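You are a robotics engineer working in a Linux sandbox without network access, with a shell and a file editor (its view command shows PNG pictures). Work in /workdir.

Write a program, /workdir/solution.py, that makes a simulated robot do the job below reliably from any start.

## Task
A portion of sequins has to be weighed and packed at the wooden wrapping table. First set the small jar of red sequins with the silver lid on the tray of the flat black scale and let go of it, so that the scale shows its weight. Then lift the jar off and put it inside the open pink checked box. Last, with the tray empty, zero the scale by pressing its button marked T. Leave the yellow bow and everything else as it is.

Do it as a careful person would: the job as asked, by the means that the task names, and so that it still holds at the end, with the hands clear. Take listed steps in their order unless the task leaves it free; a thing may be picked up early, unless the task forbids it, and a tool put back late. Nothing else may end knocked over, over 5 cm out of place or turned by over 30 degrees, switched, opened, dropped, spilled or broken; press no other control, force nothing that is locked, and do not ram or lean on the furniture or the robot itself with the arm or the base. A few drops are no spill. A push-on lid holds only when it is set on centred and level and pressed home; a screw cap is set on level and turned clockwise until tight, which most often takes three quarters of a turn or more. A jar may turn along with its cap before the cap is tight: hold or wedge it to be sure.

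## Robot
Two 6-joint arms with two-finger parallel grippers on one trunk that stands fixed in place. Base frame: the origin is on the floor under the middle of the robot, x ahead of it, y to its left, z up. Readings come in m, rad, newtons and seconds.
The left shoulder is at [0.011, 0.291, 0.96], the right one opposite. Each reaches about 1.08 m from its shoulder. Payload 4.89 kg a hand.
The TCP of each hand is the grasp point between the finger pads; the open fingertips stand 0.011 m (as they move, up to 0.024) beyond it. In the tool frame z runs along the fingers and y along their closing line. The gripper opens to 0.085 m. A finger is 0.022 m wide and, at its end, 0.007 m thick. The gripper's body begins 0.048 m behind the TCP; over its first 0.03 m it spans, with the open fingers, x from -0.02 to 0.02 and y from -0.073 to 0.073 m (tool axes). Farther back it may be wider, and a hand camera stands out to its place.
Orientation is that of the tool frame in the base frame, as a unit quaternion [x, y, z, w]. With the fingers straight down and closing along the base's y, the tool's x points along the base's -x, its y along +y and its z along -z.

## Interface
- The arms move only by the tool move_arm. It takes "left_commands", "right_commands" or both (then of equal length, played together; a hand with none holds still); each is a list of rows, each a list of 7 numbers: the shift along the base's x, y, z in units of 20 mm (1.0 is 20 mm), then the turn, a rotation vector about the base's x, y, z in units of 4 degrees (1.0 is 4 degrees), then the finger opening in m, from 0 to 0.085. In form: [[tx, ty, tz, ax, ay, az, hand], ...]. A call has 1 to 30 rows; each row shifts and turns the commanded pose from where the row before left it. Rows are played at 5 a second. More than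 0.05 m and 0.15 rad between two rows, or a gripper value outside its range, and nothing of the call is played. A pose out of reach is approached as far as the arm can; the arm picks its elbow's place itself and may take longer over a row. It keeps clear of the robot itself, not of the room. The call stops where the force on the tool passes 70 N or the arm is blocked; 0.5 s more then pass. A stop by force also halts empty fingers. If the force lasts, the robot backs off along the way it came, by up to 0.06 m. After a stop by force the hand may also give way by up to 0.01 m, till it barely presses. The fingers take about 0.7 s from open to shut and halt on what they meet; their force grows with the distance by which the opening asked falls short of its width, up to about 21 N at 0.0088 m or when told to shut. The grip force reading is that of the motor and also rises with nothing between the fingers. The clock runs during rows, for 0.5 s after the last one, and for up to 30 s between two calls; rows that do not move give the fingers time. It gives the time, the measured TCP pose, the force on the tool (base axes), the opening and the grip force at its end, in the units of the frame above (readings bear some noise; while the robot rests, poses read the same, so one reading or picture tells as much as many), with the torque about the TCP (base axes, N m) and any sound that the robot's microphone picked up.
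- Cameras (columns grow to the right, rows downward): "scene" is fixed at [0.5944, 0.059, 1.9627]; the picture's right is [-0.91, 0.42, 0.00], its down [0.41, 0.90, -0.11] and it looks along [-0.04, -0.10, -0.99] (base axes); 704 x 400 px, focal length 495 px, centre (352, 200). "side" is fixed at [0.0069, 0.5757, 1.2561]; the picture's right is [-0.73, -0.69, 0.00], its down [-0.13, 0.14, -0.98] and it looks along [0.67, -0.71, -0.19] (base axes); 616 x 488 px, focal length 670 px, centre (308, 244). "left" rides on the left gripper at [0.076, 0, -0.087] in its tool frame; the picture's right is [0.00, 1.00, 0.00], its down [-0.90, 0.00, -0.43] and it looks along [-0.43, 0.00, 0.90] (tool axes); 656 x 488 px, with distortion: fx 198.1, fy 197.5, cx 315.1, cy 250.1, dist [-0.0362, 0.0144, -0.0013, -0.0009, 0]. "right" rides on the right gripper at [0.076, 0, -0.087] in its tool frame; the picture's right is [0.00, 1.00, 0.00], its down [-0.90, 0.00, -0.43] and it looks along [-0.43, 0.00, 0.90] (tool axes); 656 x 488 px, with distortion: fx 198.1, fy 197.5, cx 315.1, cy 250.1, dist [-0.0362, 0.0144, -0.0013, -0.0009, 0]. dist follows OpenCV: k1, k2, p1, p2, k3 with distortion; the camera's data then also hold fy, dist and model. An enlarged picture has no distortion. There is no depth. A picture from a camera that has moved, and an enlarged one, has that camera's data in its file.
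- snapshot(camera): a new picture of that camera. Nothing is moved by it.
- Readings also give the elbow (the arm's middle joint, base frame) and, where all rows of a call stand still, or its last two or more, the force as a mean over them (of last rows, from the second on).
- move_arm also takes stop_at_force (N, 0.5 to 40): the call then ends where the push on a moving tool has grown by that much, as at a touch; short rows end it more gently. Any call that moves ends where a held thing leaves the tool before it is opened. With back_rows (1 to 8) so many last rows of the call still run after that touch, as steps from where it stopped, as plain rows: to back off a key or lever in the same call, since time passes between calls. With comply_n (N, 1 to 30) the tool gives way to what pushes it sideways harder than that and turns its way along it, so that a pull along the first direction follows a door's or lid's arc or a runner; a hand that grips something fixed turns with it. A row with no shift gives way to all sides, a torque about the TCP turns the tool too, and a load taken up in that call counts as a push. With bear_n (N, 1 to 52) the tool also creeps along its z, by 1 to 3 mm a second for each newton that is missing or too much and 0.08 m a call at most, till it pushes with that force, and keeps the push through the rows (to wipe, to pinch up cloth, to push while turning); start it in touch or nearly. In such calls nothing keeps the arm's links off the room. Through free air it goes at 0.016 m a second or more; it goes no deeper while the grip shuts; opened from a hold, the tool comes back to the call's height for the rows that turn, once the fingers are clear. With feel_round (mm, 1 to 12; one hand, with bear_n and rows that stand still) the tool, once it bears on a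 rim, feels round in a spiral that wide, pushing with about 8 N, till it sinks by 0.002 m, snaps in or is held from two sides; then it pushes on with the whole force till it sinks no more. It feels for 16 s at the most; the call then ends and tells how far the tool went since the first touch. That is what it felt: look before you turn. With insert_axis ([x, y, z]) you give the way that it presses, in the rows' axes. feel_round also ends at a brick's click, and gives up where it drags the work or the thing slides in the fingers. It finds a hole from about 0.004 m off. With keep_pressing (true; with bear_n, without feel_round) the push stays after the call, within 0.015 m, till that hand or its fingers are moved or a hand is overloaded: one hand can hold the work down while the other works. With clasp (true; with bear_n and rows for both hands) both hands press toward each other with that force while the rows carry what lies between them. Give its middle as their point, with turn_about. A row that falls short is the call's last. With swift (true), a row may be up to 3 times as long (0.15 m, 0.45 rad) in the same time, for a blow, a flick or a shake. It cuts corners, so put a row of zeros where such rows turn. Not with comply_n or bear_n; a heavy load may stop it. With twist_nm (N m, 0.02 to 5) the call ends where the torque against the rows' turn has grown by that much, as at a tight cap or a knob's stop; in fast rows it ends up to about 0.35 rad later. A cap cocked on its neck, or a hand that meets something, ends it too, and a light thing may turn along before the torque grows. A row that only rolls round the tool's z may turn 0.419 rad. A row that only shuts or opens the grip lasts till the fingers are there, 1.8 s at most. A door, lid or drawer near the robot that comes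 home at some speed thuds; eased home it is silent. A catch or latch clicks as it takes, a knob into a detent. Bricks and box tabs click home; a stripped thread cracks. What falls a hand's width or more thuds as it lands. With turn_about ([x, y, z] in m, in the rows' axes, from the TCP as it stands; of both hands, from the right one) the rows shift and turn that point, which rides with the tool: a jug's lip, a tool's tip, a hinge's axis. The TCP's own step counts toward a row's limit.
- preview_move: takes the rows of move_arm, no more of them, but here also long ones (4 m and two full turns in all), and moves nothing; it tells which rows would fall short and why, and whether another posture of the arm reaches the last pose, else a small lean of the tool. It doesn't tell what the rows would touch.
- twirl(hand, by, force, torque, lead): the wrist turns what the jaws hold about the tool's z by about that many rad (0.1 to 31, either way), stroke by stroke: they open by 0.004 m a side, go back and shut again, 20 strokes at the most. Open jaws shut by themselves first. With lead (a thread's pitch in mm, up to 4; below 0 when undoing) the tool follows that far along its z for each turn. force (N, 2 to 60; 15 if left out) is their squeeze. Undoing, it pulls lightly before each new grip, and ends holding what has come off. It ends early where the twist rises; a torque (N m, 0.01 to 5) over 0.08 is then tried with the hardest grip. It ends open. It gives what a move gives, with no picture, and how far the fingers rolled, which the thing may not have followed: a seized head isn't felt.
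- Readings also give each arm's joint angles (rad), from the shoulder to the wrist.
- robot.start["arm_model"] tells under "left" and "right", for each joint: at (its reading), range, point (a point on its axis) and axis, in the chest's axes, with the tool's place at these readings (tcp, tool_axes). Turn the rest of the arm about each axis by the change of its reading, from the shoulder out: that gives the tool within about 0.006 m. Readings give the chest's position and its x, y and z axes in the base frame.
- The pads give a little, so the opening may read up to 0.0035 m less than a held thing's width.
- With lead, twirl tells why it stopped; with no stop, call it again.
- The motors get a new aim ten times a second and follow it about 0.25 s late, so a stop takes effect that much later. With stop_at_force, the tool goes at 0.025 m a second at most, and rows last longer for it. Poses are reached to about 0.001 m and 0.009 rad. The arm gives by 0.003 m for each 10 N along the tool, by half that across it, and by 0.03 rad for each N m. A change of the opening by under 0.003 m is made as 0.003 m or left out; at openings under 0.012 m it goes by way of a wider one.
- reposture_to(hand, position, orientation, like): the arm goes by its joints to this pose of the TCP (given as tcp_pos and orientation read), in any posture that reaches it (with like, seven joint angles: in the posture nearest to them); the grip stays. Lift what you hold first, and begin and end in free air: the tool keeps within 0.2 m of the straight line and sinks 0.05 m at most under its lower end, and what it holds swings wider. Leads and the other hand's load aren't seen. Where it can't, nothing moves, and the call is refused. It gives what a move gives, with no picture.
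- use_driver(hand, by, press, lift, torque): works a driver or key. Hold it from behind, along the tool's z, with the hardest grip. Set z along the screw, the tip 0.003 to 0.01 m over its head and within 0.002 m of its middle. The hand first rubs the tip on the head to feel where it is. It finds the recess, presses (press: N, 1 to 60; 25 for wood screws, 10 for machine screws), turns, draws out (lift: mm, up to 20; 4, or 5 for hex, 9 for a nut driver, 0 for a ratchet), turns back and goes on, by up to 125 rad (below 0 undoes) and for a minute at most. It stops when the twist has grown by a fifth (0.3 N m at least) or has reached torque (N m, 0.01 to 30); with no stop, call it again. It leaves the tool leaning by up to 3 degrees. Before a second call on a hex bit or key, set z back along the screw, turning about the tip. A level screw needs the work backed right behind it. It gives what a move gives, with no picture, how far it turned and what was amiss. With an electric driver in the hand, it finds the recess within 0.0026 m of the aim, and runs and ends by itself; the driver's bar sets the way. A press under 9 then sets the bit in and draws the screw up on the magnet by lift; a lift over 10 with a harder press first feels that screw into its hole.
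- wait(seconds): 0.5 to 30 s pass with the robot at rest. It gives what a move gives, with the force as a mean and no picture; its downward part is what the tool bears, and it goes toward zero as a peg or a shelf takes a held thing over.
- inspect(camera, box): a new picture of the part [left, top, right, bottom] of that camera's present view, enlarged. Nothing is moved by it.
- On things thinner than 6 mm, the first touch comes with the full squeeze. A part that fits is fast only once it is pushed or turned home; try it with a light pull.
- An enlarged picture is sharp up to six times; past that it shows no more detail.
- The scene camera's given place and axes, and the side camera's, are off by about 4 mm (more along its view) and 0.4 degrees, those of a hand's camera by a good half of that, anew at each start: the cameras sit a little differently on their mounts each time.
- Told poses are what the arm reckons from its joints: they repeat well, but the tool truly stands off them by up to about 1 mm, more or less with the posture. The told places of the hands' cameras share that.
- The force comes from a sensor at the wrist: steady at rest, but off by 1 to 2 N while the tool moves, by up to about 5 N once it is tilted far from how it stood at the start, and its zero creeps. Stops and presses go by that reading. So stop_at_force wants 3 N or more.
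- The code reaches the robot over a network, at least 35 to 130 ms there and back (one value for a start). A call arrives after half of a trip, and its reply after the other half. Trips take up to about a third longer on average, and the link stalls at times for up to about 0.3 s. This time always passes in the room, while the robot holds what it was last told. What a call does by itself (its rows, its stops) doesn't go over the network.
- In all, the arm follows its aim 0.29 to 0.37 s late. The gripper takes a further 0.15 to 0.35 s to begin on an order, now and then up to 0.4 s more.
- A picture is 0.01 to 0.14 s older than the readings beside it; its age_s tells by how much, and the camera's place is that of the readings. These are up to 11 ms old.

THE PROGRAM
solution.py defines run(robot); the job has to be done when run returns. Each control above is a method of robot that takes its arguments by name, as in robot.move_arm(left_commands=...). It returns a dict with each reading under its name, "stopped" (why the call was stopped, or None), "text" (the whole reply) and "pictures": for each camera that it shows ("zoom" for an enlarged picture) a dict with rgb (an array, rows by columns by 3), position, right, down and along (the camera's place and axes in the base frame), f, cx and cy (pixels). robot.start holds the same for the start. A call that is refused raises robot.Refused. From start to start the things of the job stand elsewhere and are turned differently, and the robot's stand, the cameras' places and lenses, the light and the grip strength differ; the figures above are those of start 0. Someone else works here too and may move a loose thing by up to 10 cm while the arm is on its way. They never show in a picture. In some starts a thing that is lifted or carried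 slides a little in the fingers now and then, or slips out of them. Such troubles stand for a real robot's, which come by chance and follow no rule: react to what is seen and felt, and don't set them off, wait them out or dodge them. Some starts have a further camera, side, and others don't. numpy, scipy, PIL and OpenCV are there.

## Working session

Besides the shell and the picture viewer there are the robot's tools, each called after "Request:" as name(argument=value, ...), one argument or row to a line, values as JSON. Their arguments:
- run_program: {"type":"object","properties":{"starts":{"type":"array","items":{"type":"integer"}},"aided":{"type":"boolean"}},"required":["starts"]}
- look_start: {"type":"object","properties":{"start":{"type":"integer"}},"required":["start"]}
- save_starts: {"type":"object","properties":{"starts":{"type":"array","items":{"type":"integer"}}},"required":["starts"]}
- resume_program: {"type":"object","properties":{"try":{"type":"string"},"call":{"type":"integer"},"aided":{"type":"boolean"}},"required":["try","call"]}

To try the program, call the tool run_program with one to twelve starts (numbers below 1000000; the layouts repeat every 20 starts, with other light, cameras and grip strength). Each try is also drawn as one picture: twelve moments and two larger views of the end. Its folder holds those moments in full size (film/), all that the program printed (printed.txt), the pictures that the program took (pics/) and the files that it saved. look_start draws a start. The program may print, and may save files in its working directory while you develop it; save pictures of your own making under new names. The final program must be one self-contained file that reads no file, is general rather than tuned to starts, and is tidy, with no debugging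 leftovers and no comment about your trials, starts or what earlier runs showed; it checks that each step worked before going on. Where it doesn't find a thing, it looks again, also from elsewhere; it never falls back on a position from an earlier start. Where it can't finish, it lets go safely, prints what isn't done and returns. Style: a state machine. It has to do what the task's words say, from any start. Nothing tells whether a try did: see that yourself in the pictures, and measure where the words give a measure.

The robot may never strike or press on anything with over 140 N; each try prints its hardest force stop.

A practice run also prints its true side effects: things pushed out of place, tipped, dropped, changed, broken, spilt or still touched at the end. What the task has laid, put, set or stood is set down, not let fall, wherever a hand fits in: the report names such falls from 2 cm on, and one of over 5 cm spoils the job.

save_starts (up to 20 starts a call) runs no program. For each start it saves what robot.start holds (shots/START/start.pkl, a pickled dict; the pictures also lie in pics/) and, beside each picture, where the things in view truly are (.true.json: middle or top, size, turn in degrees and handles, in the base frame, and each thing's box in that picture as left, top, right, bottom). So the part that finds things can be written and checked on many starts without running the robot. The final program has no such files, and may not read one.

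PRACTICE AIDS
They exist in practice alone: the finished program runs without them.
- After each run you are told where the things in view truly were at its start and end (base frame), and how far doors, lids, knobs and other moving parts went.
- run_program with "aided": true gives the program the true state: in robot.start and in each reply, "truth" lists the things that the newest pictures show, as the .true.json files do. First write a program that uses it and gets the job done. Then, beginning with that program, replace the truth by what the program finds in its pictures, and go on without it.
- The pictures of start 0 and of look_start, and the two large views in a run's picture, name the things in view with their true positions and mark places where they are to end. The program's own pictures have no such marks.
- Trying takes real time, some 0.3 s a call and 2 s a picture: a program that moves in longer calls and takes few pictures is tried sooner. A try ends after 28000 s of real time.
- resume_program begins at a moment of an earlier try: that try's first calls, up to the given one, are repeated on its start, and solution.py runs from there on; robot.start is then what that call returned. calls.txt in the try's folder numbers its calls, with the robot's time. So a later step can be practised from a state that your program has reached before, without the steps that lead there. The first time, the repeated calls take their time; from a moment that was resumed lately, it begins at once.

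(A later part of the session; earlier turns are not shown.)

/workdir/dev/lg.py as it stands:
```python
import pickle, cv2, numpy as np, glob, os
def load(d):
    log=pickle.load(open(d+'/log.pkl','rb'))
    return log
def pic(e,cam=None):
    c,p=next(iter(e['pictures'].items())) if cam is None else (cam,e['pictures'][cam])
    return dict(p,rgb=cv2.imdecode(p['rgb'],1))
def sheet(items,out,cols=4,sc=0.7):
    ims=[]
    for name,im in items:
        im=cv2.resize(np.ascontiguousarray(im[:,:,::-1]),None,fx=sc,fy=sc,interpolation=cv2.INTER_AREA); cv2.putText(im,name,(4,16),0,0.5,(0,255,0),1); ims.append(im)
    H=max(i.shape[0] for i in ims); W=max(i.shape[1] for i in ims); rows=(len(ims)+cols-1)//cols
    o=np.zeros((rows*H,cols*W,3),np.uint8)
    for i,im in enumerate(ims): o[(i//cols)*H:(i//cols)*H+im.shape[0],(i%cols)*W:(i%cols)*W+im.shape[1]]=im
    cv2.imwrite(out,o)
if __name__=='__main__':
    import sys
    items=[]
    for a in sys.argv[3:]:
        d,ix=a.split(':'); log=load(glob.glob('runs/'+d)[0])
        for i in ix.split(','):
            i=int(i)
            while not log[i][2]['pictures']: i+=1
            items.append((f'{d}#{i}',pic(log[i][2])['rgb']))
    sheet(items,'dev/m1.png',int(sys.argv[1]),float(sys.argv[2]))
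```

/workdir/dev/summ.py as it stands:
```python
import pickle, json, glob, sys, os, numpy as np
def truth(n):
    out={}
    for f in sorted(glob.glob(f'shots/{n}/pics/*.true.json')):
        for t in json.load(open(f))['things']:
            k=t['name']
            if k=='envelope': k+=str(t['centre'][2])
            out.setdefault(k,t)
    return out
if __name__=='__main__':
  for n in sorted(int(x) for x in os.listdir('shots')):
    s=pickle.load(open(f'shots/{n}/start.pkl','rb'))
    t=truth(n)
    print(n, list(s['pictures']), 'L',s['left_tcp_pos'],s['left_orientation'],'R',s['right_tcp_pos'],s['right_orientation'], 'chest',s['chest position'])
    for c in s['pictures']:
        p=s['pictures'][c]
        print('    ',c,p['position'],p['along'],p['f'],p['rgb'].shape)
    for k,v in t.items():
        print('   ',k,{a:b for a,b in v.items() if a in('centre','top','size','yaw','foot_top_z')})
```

```bash
cd /workdir && cat dev/mont.py dev/tile.py; python3 dev/mont.py scene dev/m1.png 0 1 2 3 5 7 9 11 13; python3 - <<'E'
import sys; sys.path.insert(0,'dev')
from summ import truth
import pickle, numpy as np
for n in range(20):
    t=truth(n); s=pickle.load(open(f'shots/{n}/start.pkl','rb'))
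    print(n,t['sequin jar']['centre'],t['bow box']['centre'],t['bow box']['yaw'],t['postal scale pan']['top'],t['postal scale pan']['yaw'],t['postal scale tare button']['centre'], s['pictures']['scene']['position'], s['pictures']['scene']['f'], s['pictures']['scene']['rgb'].shape, s['chest position'],s['left_tcp_pos'],s['right_tcp_pos'])
E
```

```text
import pickle, sys, numpy as np, cv2
cam=sys.argv[1]; ns=[int(x) for x in sys.argv[3:]]
ims=[]
for n in ns:
    s=pickle.load(open(f'shots/{n}/start.pkl','rb'))
    if cam not in s['pictures']: continue
    im=s['pictures'][cam]['rgb'][:,:,::-1].copy()
    cv2.putText(im,str(n),(5,25),0,0.9,(0,255,0),2)
    ims.append(im)
H=max(i.shape[0] for i in ims); W=max(i.shape[1] for i in ims)
cols=2 if len(ims)<=6 else 3
rows=(len(ims)+cols-1)//cols
out=np.zeros((rows*H,cols*W,3),np.uint8)
for i,im in enumerate(ims):
    out[(i//cols)*H:(i//cols)*H+im.shape[0],(i%cols)*W:(i%cols)*W+im.shape[1]]=im
cv2.imwrite(sys.argv[2],out)
import sys, cv2, numpy as np, os
out=sys.argv[1]; cols=int(sys.argv[2]); sc=float(sys.argv[3])
ims=[]
for f in sys.argv[4:]:
    im=cv2.imread(f); im=cv2.resize(im,None,fx=sc,fy=sc,interpolation=cv2.INTER_AREA)
    cv2.putText(im,'/'.join(f.split('/')[-3::2])[:-4],(5,18),0,0.5,(0,255,0),1); ims.append(im)
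H=max(i.shape[0] for i in ims); W=max(i.shape[1] for i in ims)
rows=(len(ims)+cols-1)//cols
o=np.zeros((rows*H,cols*W,3),np.uint8)
for i,im in enumerate(ims): o[(i//cols)*H:(i//cols)*H+im.shape[0],(i%cols)*W:(i%cols)*W+im.shape[1]]=im
cv2.imwrite(out,o)
0 [0.556, -0.107, 0.912] [0.725, -0.213, 0.935] -3.0 [0.768, 0.17, 0.898] -90.0 [0.664, 0.115, 0.899] [0.5944 0.059  1.9627] 495.0 (400, 704, 3) [0.0001, -0.0002, 0.9601] [0.3503, 0.1662, 1.2994] [0.445, -0.1642, 1.2109]
1 [0.585, -0.073, 0.912] [0.655, -0.291, 0.935] 48.0 [0.768, 0.17, 0.898] -90.0 [0.664, 0.115, 0.899] [ 0.7214 -0.3951  1.9369] 348.5 (400, 704, 3) [0.0001, 0.0001, 0.9601] [0.3673, 0.1263, 1.2747] [0.5091, -0.2337, 1.2216]
2 [0.591, 0.145, 0.912] [0.682, -0.287, 0.935] 147.0 [0.768, 0.22, 0.898] -90.0 [0.664, 0.165, 0.899] [ 0.6848 -0.4002  1.9643] 322.2 (400, 704, 3) [0.0001, -0.0001, 0.96] [0.3253, 0.2124, 1.31] [0.455, -0.1344, 1.2077]
3 [0.66, 0.083, 0.912] [0.702, -0.185, 0.935] 78.0 [0.768, 0.22, 0.898] -90.0 [0.664, 0.165, 0.899] [0.9207 0.0784 1.8967] 549.5 (400, 704, 3) [0.0, 0.0002, 0.9601] [0.4306, 0.1983, 1.2574] [0.5205, -0.2076, 1.2033]
4 [0.741, -0.062, 0.912] [0.752, -0.273, 0.935] 0.0 [0.768, 0.17, 0.898] -90.0 [0.664, 0.115, 0.899] [ 0.8856 -0.2977  1.9083] 365.6 (400, 704, 3) [0.0, 0.0001, 0.9599] [0.3722, 0.1086, 1.2397] [0.4387, -0.1793, 1.233]
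5 [0.679, -0.046, 0.912] [0.649, -0.278, 0.935] 59.0 [0.768, 0.22, 0.898] -90.0 [0.664, 0.165, 0.899] [ 0.76   -0.1689  1.9715] 437.9 (400, 704, 3) [0.0, -0.0, 0.9601] [0.5349, 0.2846, 1.2046] [0.5233, -0.2012, 1.2065]
6 [0.583, 0.175, 0.912] [0.674, -0.118, 0.935] 103.0 [0.768, 0.27, 0.898] -90.0 [0.664, 0.215, 0.899] [0.8247 0.0697 1.9238] 508.0 (400, 704, 3) [-0.0, -0.0, 0.9601] [0.3865, 0.2754, 1.2867] [0.378, -0.0875, 1.228]
7 [0.555, 0.289, 0.912] [0.655, -0.079, 0.935] -98.0 [0.768, 0.27, 0.898] -90.0 [0.664, 0.215, 0.899] [0.6747 0.0826 1.9383] 405.6 (400, 704, 3) [0.0001, 0.0, 0.96] [0.4162, 0.3759, 1.2205] [0.468, -0.0744, 1.1814]
8 [0.76, 0.075, 0.912] [0.707, -0.218, 0.935] 172.0 [0.768, 0.22, 0.898] -90.0 [0.664, 0.165, 0.899] [ 0.6168 -0.2151  1.9619] 366.5 (400, 704, 3) [0.0001, 0.0, 0.96] [0.3397, 0.1879, 1.2941] [0.3776, -0.0904, 1.2943]
9 [0.662, 0.006, 0.912] [0.641, -0.164, 0.935] 96.0 [0.768, 0.22, 0.898] -90.0 [0.664, 0.165, 0.899] [0.8217 0.0393 2.2492] 549.5 (400, 704, 3) [0.0002, 0.0, 0.9599] [0.5083, 0.2355, 1.229] [0.4371, -0.1843, 1.2421]
10 [0.593, 0.027, 0.912] [0.626, -0.28, 0.935] 9.0 [0.768, 0.22, 0.898] -90.0 [0.664, 0.165, 0.899] [ 0.8037 -0.109   1.9647] 453.8 (400, 704, 3) [0.0, -0.0002, 0.96] [0.355, 0.1561, 1.3098] [0.4464, -0.1611, 1.2223]
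11 [0.587, 0.132, 0.912] [0.67, -0.179, 0.935] 159.0 [0.768, 0.27, 0.898] -90.0 [0.664, 0.215, 0.899] [ 0.4437 -0.1188  1.9624] 476.4 (400, 704, 3) [-0.0001, 0.0, 0.96] [0.4919, 0.268, 1.2335] [0.382, -0.0695, 1.2741]
12 [0.62, 0.058, 0.912] [0.69, -0.117, 0.935] -83.0 [0.768, 0.22, 0.898] -90.0 [0.664, 0.165, 0.899] [ 0.6304 -0.0939  1.9192] 410.7 (400, 704, 3) [-0.0001, -0.0, 0.9602] [0.4165, 0.226, 1.2704] [0.3802, -0.0771, 1.2936]
13 [0.749, 0.003, 0.912] [0.681, -0.29, 0.935] 105.0 [0.768, 0.22, 0.898] -90.0 [0.664, 0.165, 0.899] [ 0.933  -0.0024  1.9374] 456.8 (400, 704, 3) [0.0, -0.0, 0.9601] [0.3584, 0.1487, 1.2728] [0.37, -0.1183, 1.2842]
14 [0.571, 0.109, 0.912] [0.749, -0.226, 0.935] -174.0 [0.768, 0.27, 0.898] -90.0 [0.664, 0.215, 0.899] [ 0.7579 -0.2628  1.9724] 341.8 (400, 704, 3) [-0.0001, -0.0002, 0.9601] [0.4567, 0.3251, 1.2235] [0.3742, -0.103, 1.2758]
15 [0.587, 0.015, 0.912] [0.708, -0.147, 0.935] 91.0 [0.768, 0.22, 0.898] -90.0 [0.664, 0.165, 0.899] [ 0.621  -0.0347  1.9477] 381.0 (400, 704, 3) [-0.0, 0.0, 0.9599] [0.3302, 0.2037, 1.305] [0.4556, -0.1306, 1.202]
16 [0.78, -0.06, 0.912] [0.727, -0.305, 0.935] 17.0 [0.768, 0.22, 0.898] -90.0 [0.664, 0.165, 0.899] [ 0.8964 -0.3154  1.946 ] 334.2 (400, 704, 3) [-0.0, -0.0001, 0.9598] [0.4168, 0.2268, 1.2726] [0.4481, -0.1553, 1.2408]
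17 [0.661, 0.026, 0.912] [0.734, -0.235, 0.935] 169.0 [0.768, 0.17, 0.898] -90.0 [0.664, 0.115, 0.899] [ 0.905  -0.0258  1.9164] 501.3 (400, 704, 3) [0.0001, 0.0002, 0.96] [0.4454, 0.1635, 1.2264] [0.4262, -0.209, 1.2529]
18 [0.577, 0.114, 0.912] [0.679, -0.222, 0.935] -151.0 [0.768, 0.22, 0.898] -90.0 [0.664, 0.165, 0.899] [ 0.6102 -0.1052  2.0012] 355.9 (400, 704, 3) [-0.0001, 0.0001, 0.96] [0.4644, 0.3131, 1.2217] [0.3575, -0.1513, 1.277]
19 [0.623, 0.064, 0.912] [0.631, -0.139, 0.935] -9.0 [0.768, 0.22, 0.898] -90.0 [0.664, 0.165, 0.899] [0.6558 0.0861 1.925 ] 430.1 (400, 704, 3) [0.0002, -0.0001, 0.9601] [0.4064, 0.2442, 1.2755] [0.3718, -0.1118, 1.2477]
```

View /workdir/dev/m1.png

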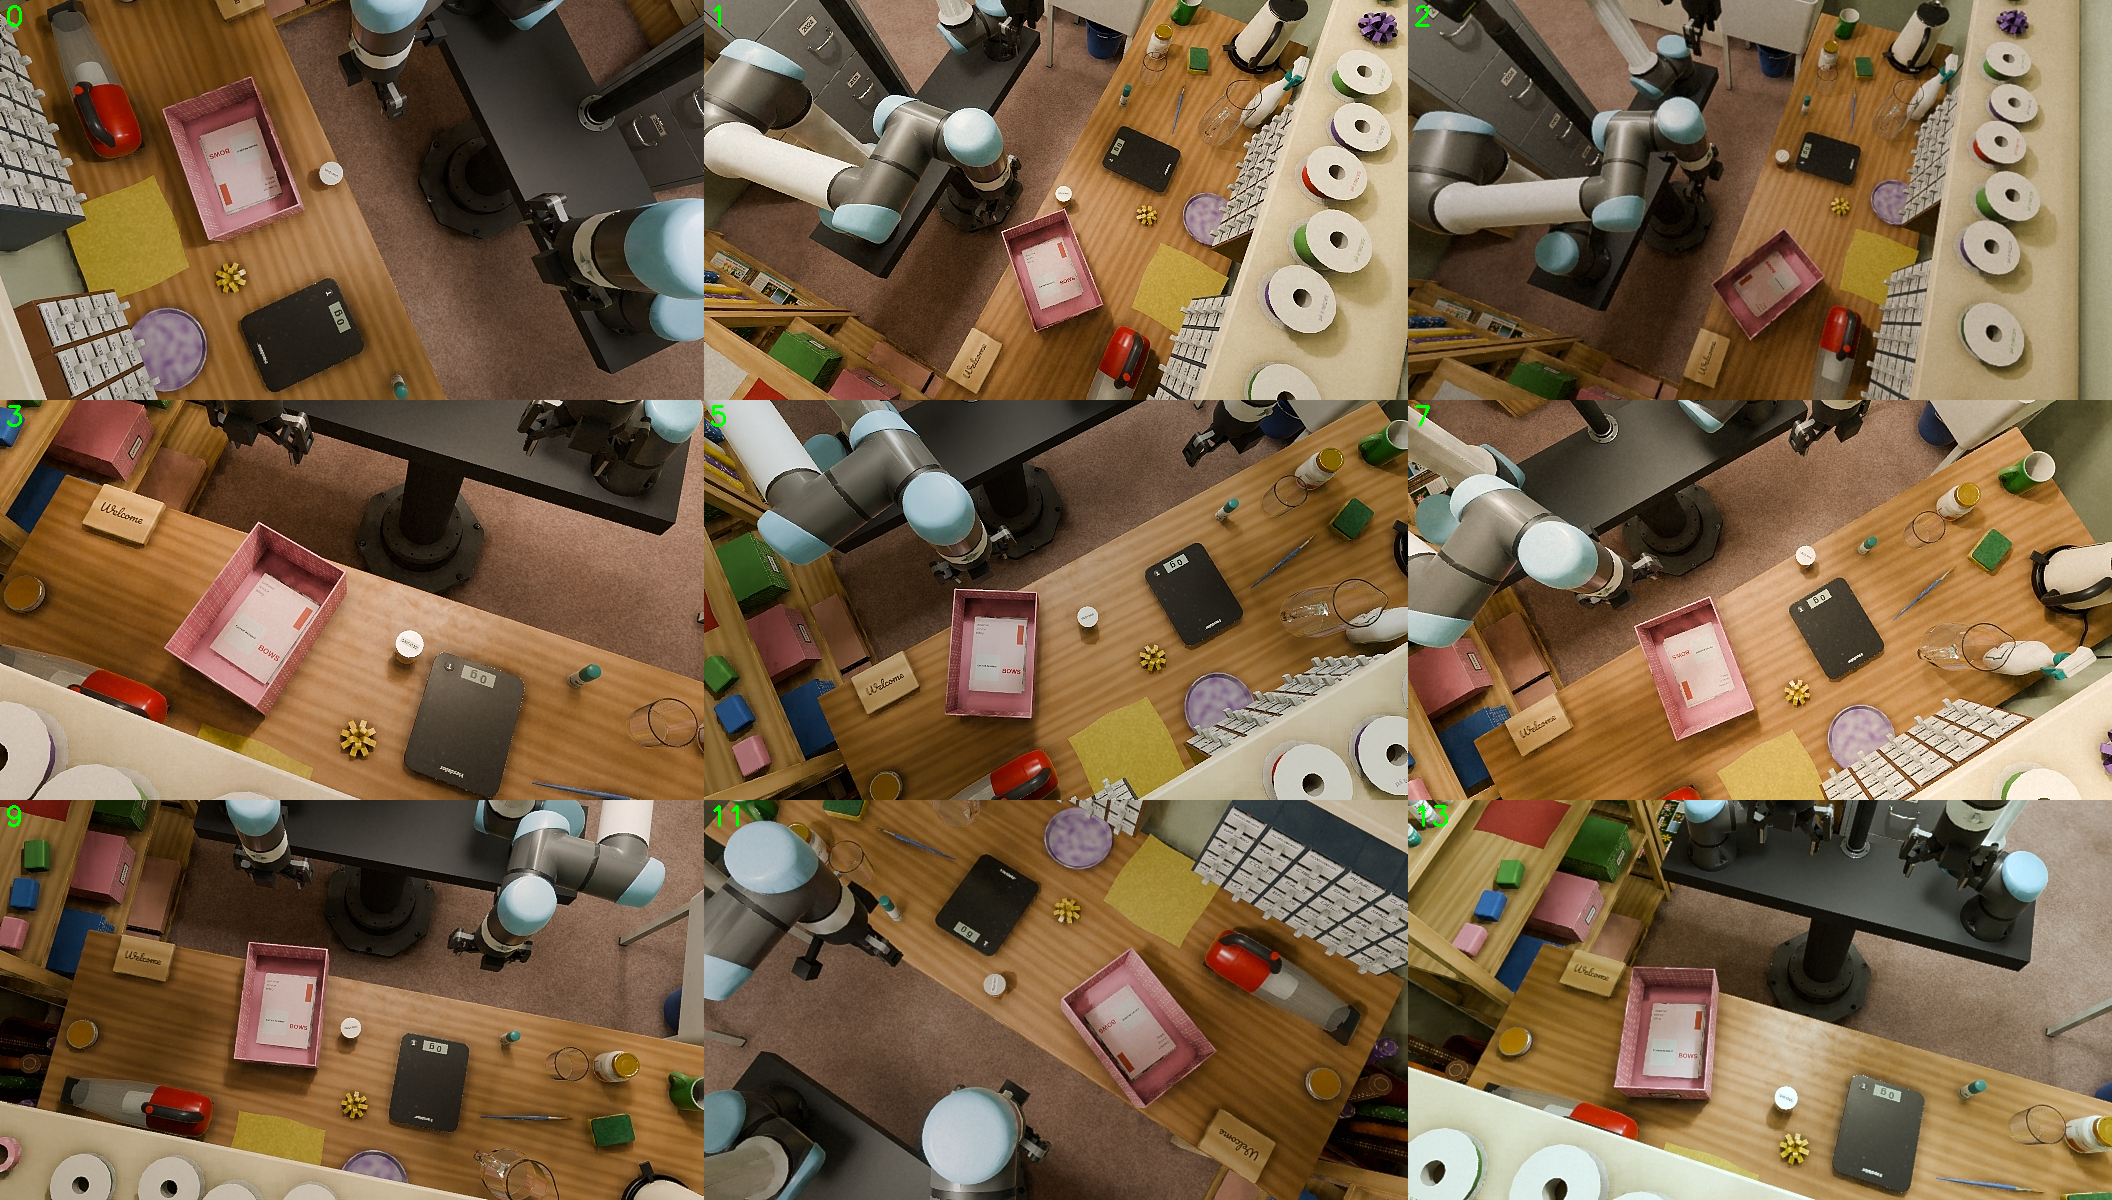

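```bash
cd /workdir && python3 - <<'E'
import sys; sys.path.insert(0,'dev')
from lg import *
for d in ['runs/006_start1','runs/006_start3']:
    log=load(d)
    print(d,len(log))
    for i,(n,kw,e) in enumerate(log):
        t={x['name']:x for x in e.get('truth') or []}
        j=t.get('sequin jar')
        if n in('snapshot','inspect'): print(i,n,kw.get('camera'),j and j['centre'], end=' | ')
    print()
log=load('runs/006_start1')
items=[(str(i),pic(e)['rgb']) for i,(n,kw,e) in enumerate(log) if n=='snapshot' and kw['camera']!='scene']
sheet(items[:20],'dev/m1.png',4,0.75)
E
```

```text
runs/006_start1 73
2 snapshot scene [0.585, -0.073, 0.912] | 3 snapshot scene [0.585, -0.073, 0.912] | 5 snapshot scene [0.585, -0.073, 0.912] | 6 snapshot left [0.585, -0.073, 0.912] | 8 snapshot left [0.585, -0.073, 0.912] | 10 snapshot left [0.585, -0.073, 0.912] | 12 snapshot left [0.585, -0.073, 0.912] | 14 snapshot left [0.585, -0.073, 0.958] | 16 snapshot left [0.767, 0.17, 0.957] | 17 snapshot scene [0.767, 0.17, 0.957] | 19 snapshot left [0.768, 0.17, 0.93] | 21 snapshot left [0.768, 0.17, 0.93] | 23 snapshot left [0.768, 0.17, 0.93] | 25 snapshot scene [0.768, 0.17, 0.93] | 26 inspect scene [0.768, 0.17, 0.93] | 27 snapshot scene [0.768, 0.17, 0.93] | 30 snapshot scene [0.768, 0.17, 0.93] | 31 snapshot right [0.768, 0.17, 0.93] | 33 snapshot right [0.768, 0.17, 0.93] | 35 snapshot right [0.768, 0.17, 0.93] | 37 snapshot right [0.768, 0.17, 0.93] | 39 snapshot right [0.768, 0.169, 0.958] | 41 snapshot right [0.711, -0.09, 0.959] | 43 snapshot right [0.712, -0.09, 1.048] | 45 snapshot right [0.672, -0.273, 1.049] | 46 snapshot scene [0.672, -0.272, 1.049] | 48 snapshot right [0.672, -0.273, 0.949] | 50 snapshot right [0.672, -0.273, 0.923] | 52 snapshot right [0.672, -0.273, 0.923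] | 54 snapshot right [0.672, -0.273, 0.923] | 56 snapshot scene [0.672, -0.273, 0.923] | 58 snapshot scene [0.672, -0.273, 0.923] | 59 inspect scene [0.672, -0.273, 0.923] | 61 snapshot left [0.672, -0.273, 0.923] | 62 inspect left [0.672, -0.273, 0.923] | 64 snapshot left [0.672, -0.273, 0.923] | 65 inspect left [0.672, -0.273, 0.923] | 69 snapshot left [0.672, -0.273, 0.923] | 70 inspect left [0.672, -0.273, 0.923] | 72 inspect scene [0.672, -0.273, 0.923] | 
runs/006_start3 72
2 snapshot scene [0.66, 0.083, 0.912] | 3 snapshot scene [0.66, 0.083, 0.912] | 5 snapshot scene [0.66, 0.083, 0.912] | 6 snapshot left [0.66, 0.083, 0.912] | 8 snapshot left [0.66, 0.083, 0.912] | 10 snapshot left [0.66, 0.083, 0.912] | 12 snapshot left [0.66, 0.083, 0.912] | 14 snapshot left [0.66, 0.083, 0.914] | 16 snapshot left [0.758, 0.192, 0.932] | 17 snapshot scene [0.758, 0.192, 0.932] | 19 snapshot left [0.758, 0.189, 0.923] | 21 snapshot left [0.762, 0.187, 0.921] | 23 snapshot left [0.762, 0.187, 0.921] | 25 snapshot scene [0.762, 0.187, 0.921] | 26 inspect scene [0.762, 0.187, 0.921] | 27 snapshot scene [0.762, 0.187, 0.921] | 29 snapshot scene [0.762, 0.187, 0.921] | 30 snapshot left [0.762, 0.187, 0.921] | 32 snapshot left [0.762, 0.187, 0.921] | 34 snapshot left [0.762, 0.187, 0.921] | 36 snapshot left [0.772, 0.187, 0.921] | 38 snapshot left [0.772, 0.187, 0.957] | 40 snapshot left [0.731, -0.023, 0.957] | 42 snapshot left [0.731, -0.021, 1.045] | 44 snapshot left [0.699, -0.175, 1.045] | 45 snapshot scene [0.699, -0.175, 1.045] | 47 snapshot left [0.699, -0.175, 0.944] | 49 snapshot left [0.699, -0.175, 0.915] | 51 snapshot left [0.7, -0.179, 0.914] | 53 snapshot left [0.7, -0.179, 0.914] | 55 snapshot scene [0.7, -0.179, 0.914] | 57 snapshot scene [0.7, -0.179, 0.914] | 58 inspect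 scene [0.7, -0.179, 0.914] | 60 snapshot left [0.7, -0.179, 0.914] | 61 inspect left [0.7, -0.179, 0.914] | 63 snapshot left [0.7, -0.179, 0.914] | 64 inspect left [0.7, -0.179, 0.914] | 68 snapshot left [0.7, -0.179, 0.914] | 69 inspect left [0.7, -0.179, 0.914] | 71 inspect scene [0.7, -0.179, 0.914] | 
```

View /workdir/dev/m1.png

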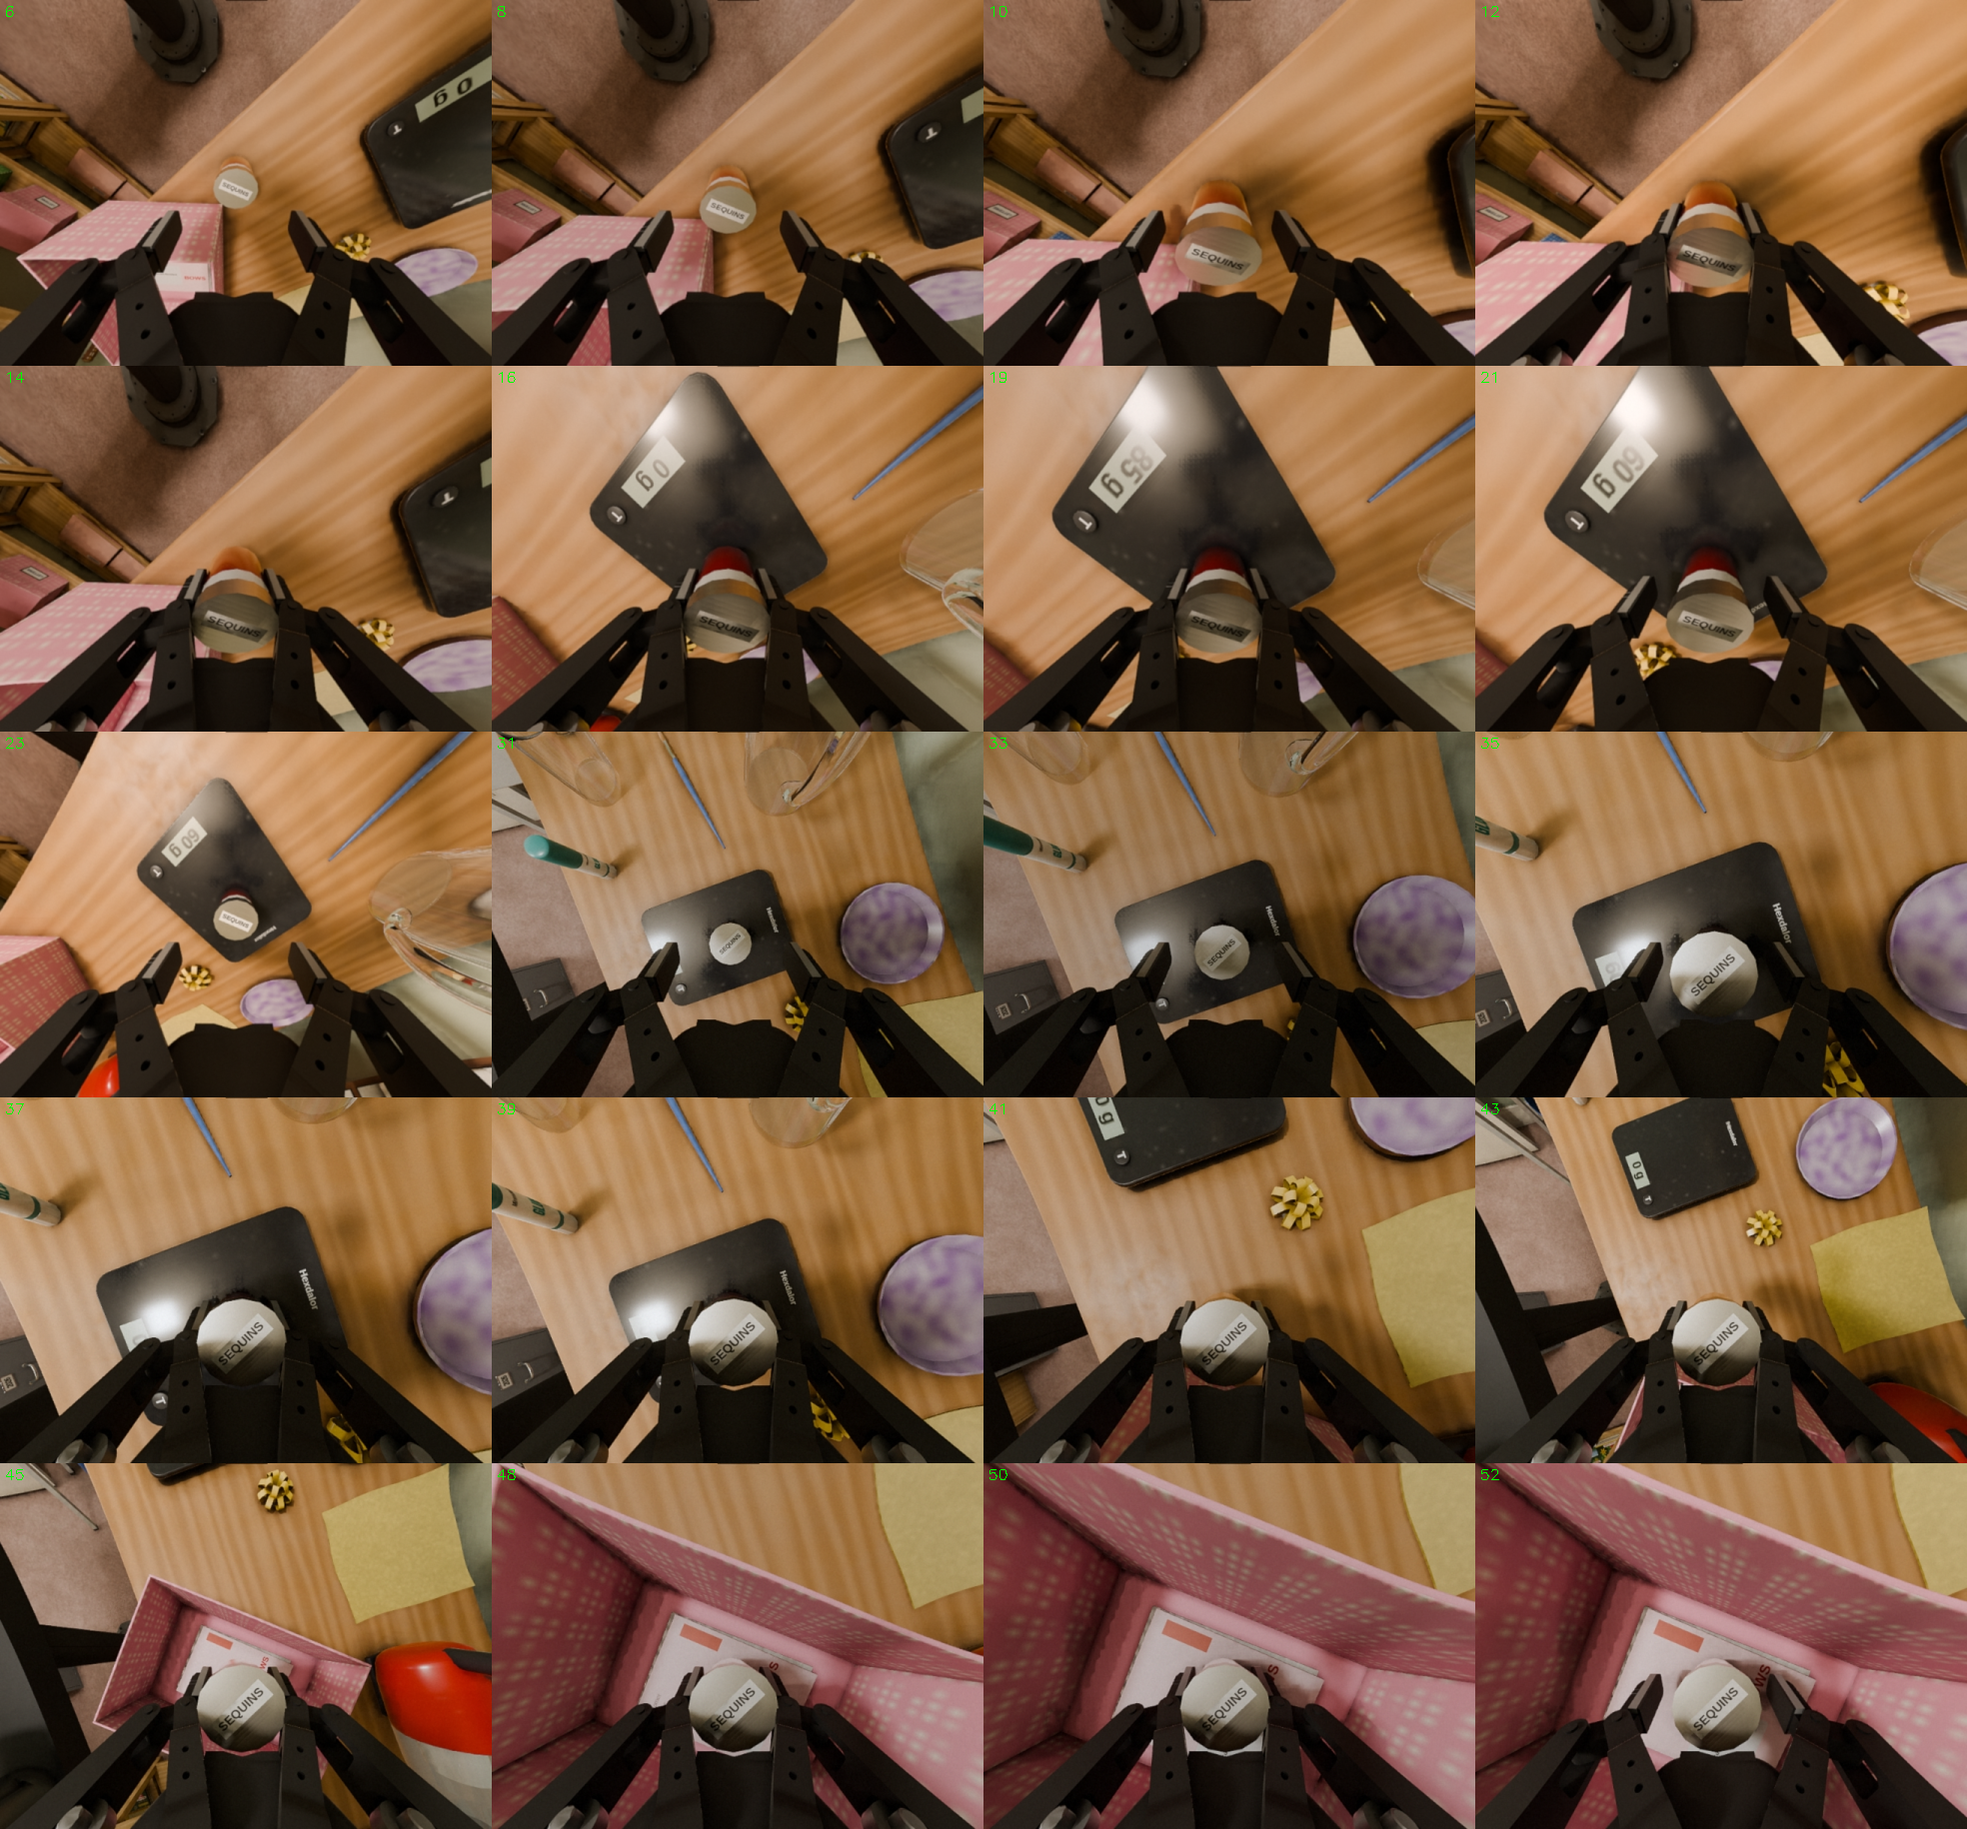

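```bash
cd /workdir && ls runs/006_start3 && grep -v '^   #' runs/006_start3/printed.txt | cut -c1-400 | tail -20; python3 dev/lg.py 4 0.75 006_start3:14,16,19,23,30,32,53,57,58 006_start1:54,59,62,65,70,72 006_start4:6
```

```text
calls.txt
film
film.png
log.pkl
pics
printed.txt
solution.py
plan scale 0.1219730477062697 left [0.66  0.083 0.917 1.222 0.   ] [0.768 0.22  0.935 1.222 0.   ] 0.034 0.046
      in hand [ 0.0001 -0.0004 -0.0479] 1
      in hand [-0.0097 -0.0276 -0.0316] 68
plan box 1.3349637075360503 left [0.762 0.187 0.926 0.    0.209] [ 0.702 -0.185  0.928  1.92   0.209] 0.028 0.032
      in hand [ 0.0099  0.0001 -0.0052] 90
      in hand [ 0.0041  0.0084 -0.0047] 90
      in hand [ 0.0042  0.0098 -0.007 ] 90
      in hand [-0.0033  0.0098 -0.0074] 90
      in hand [-0.0028  0.0098 -0.0087] 90
```

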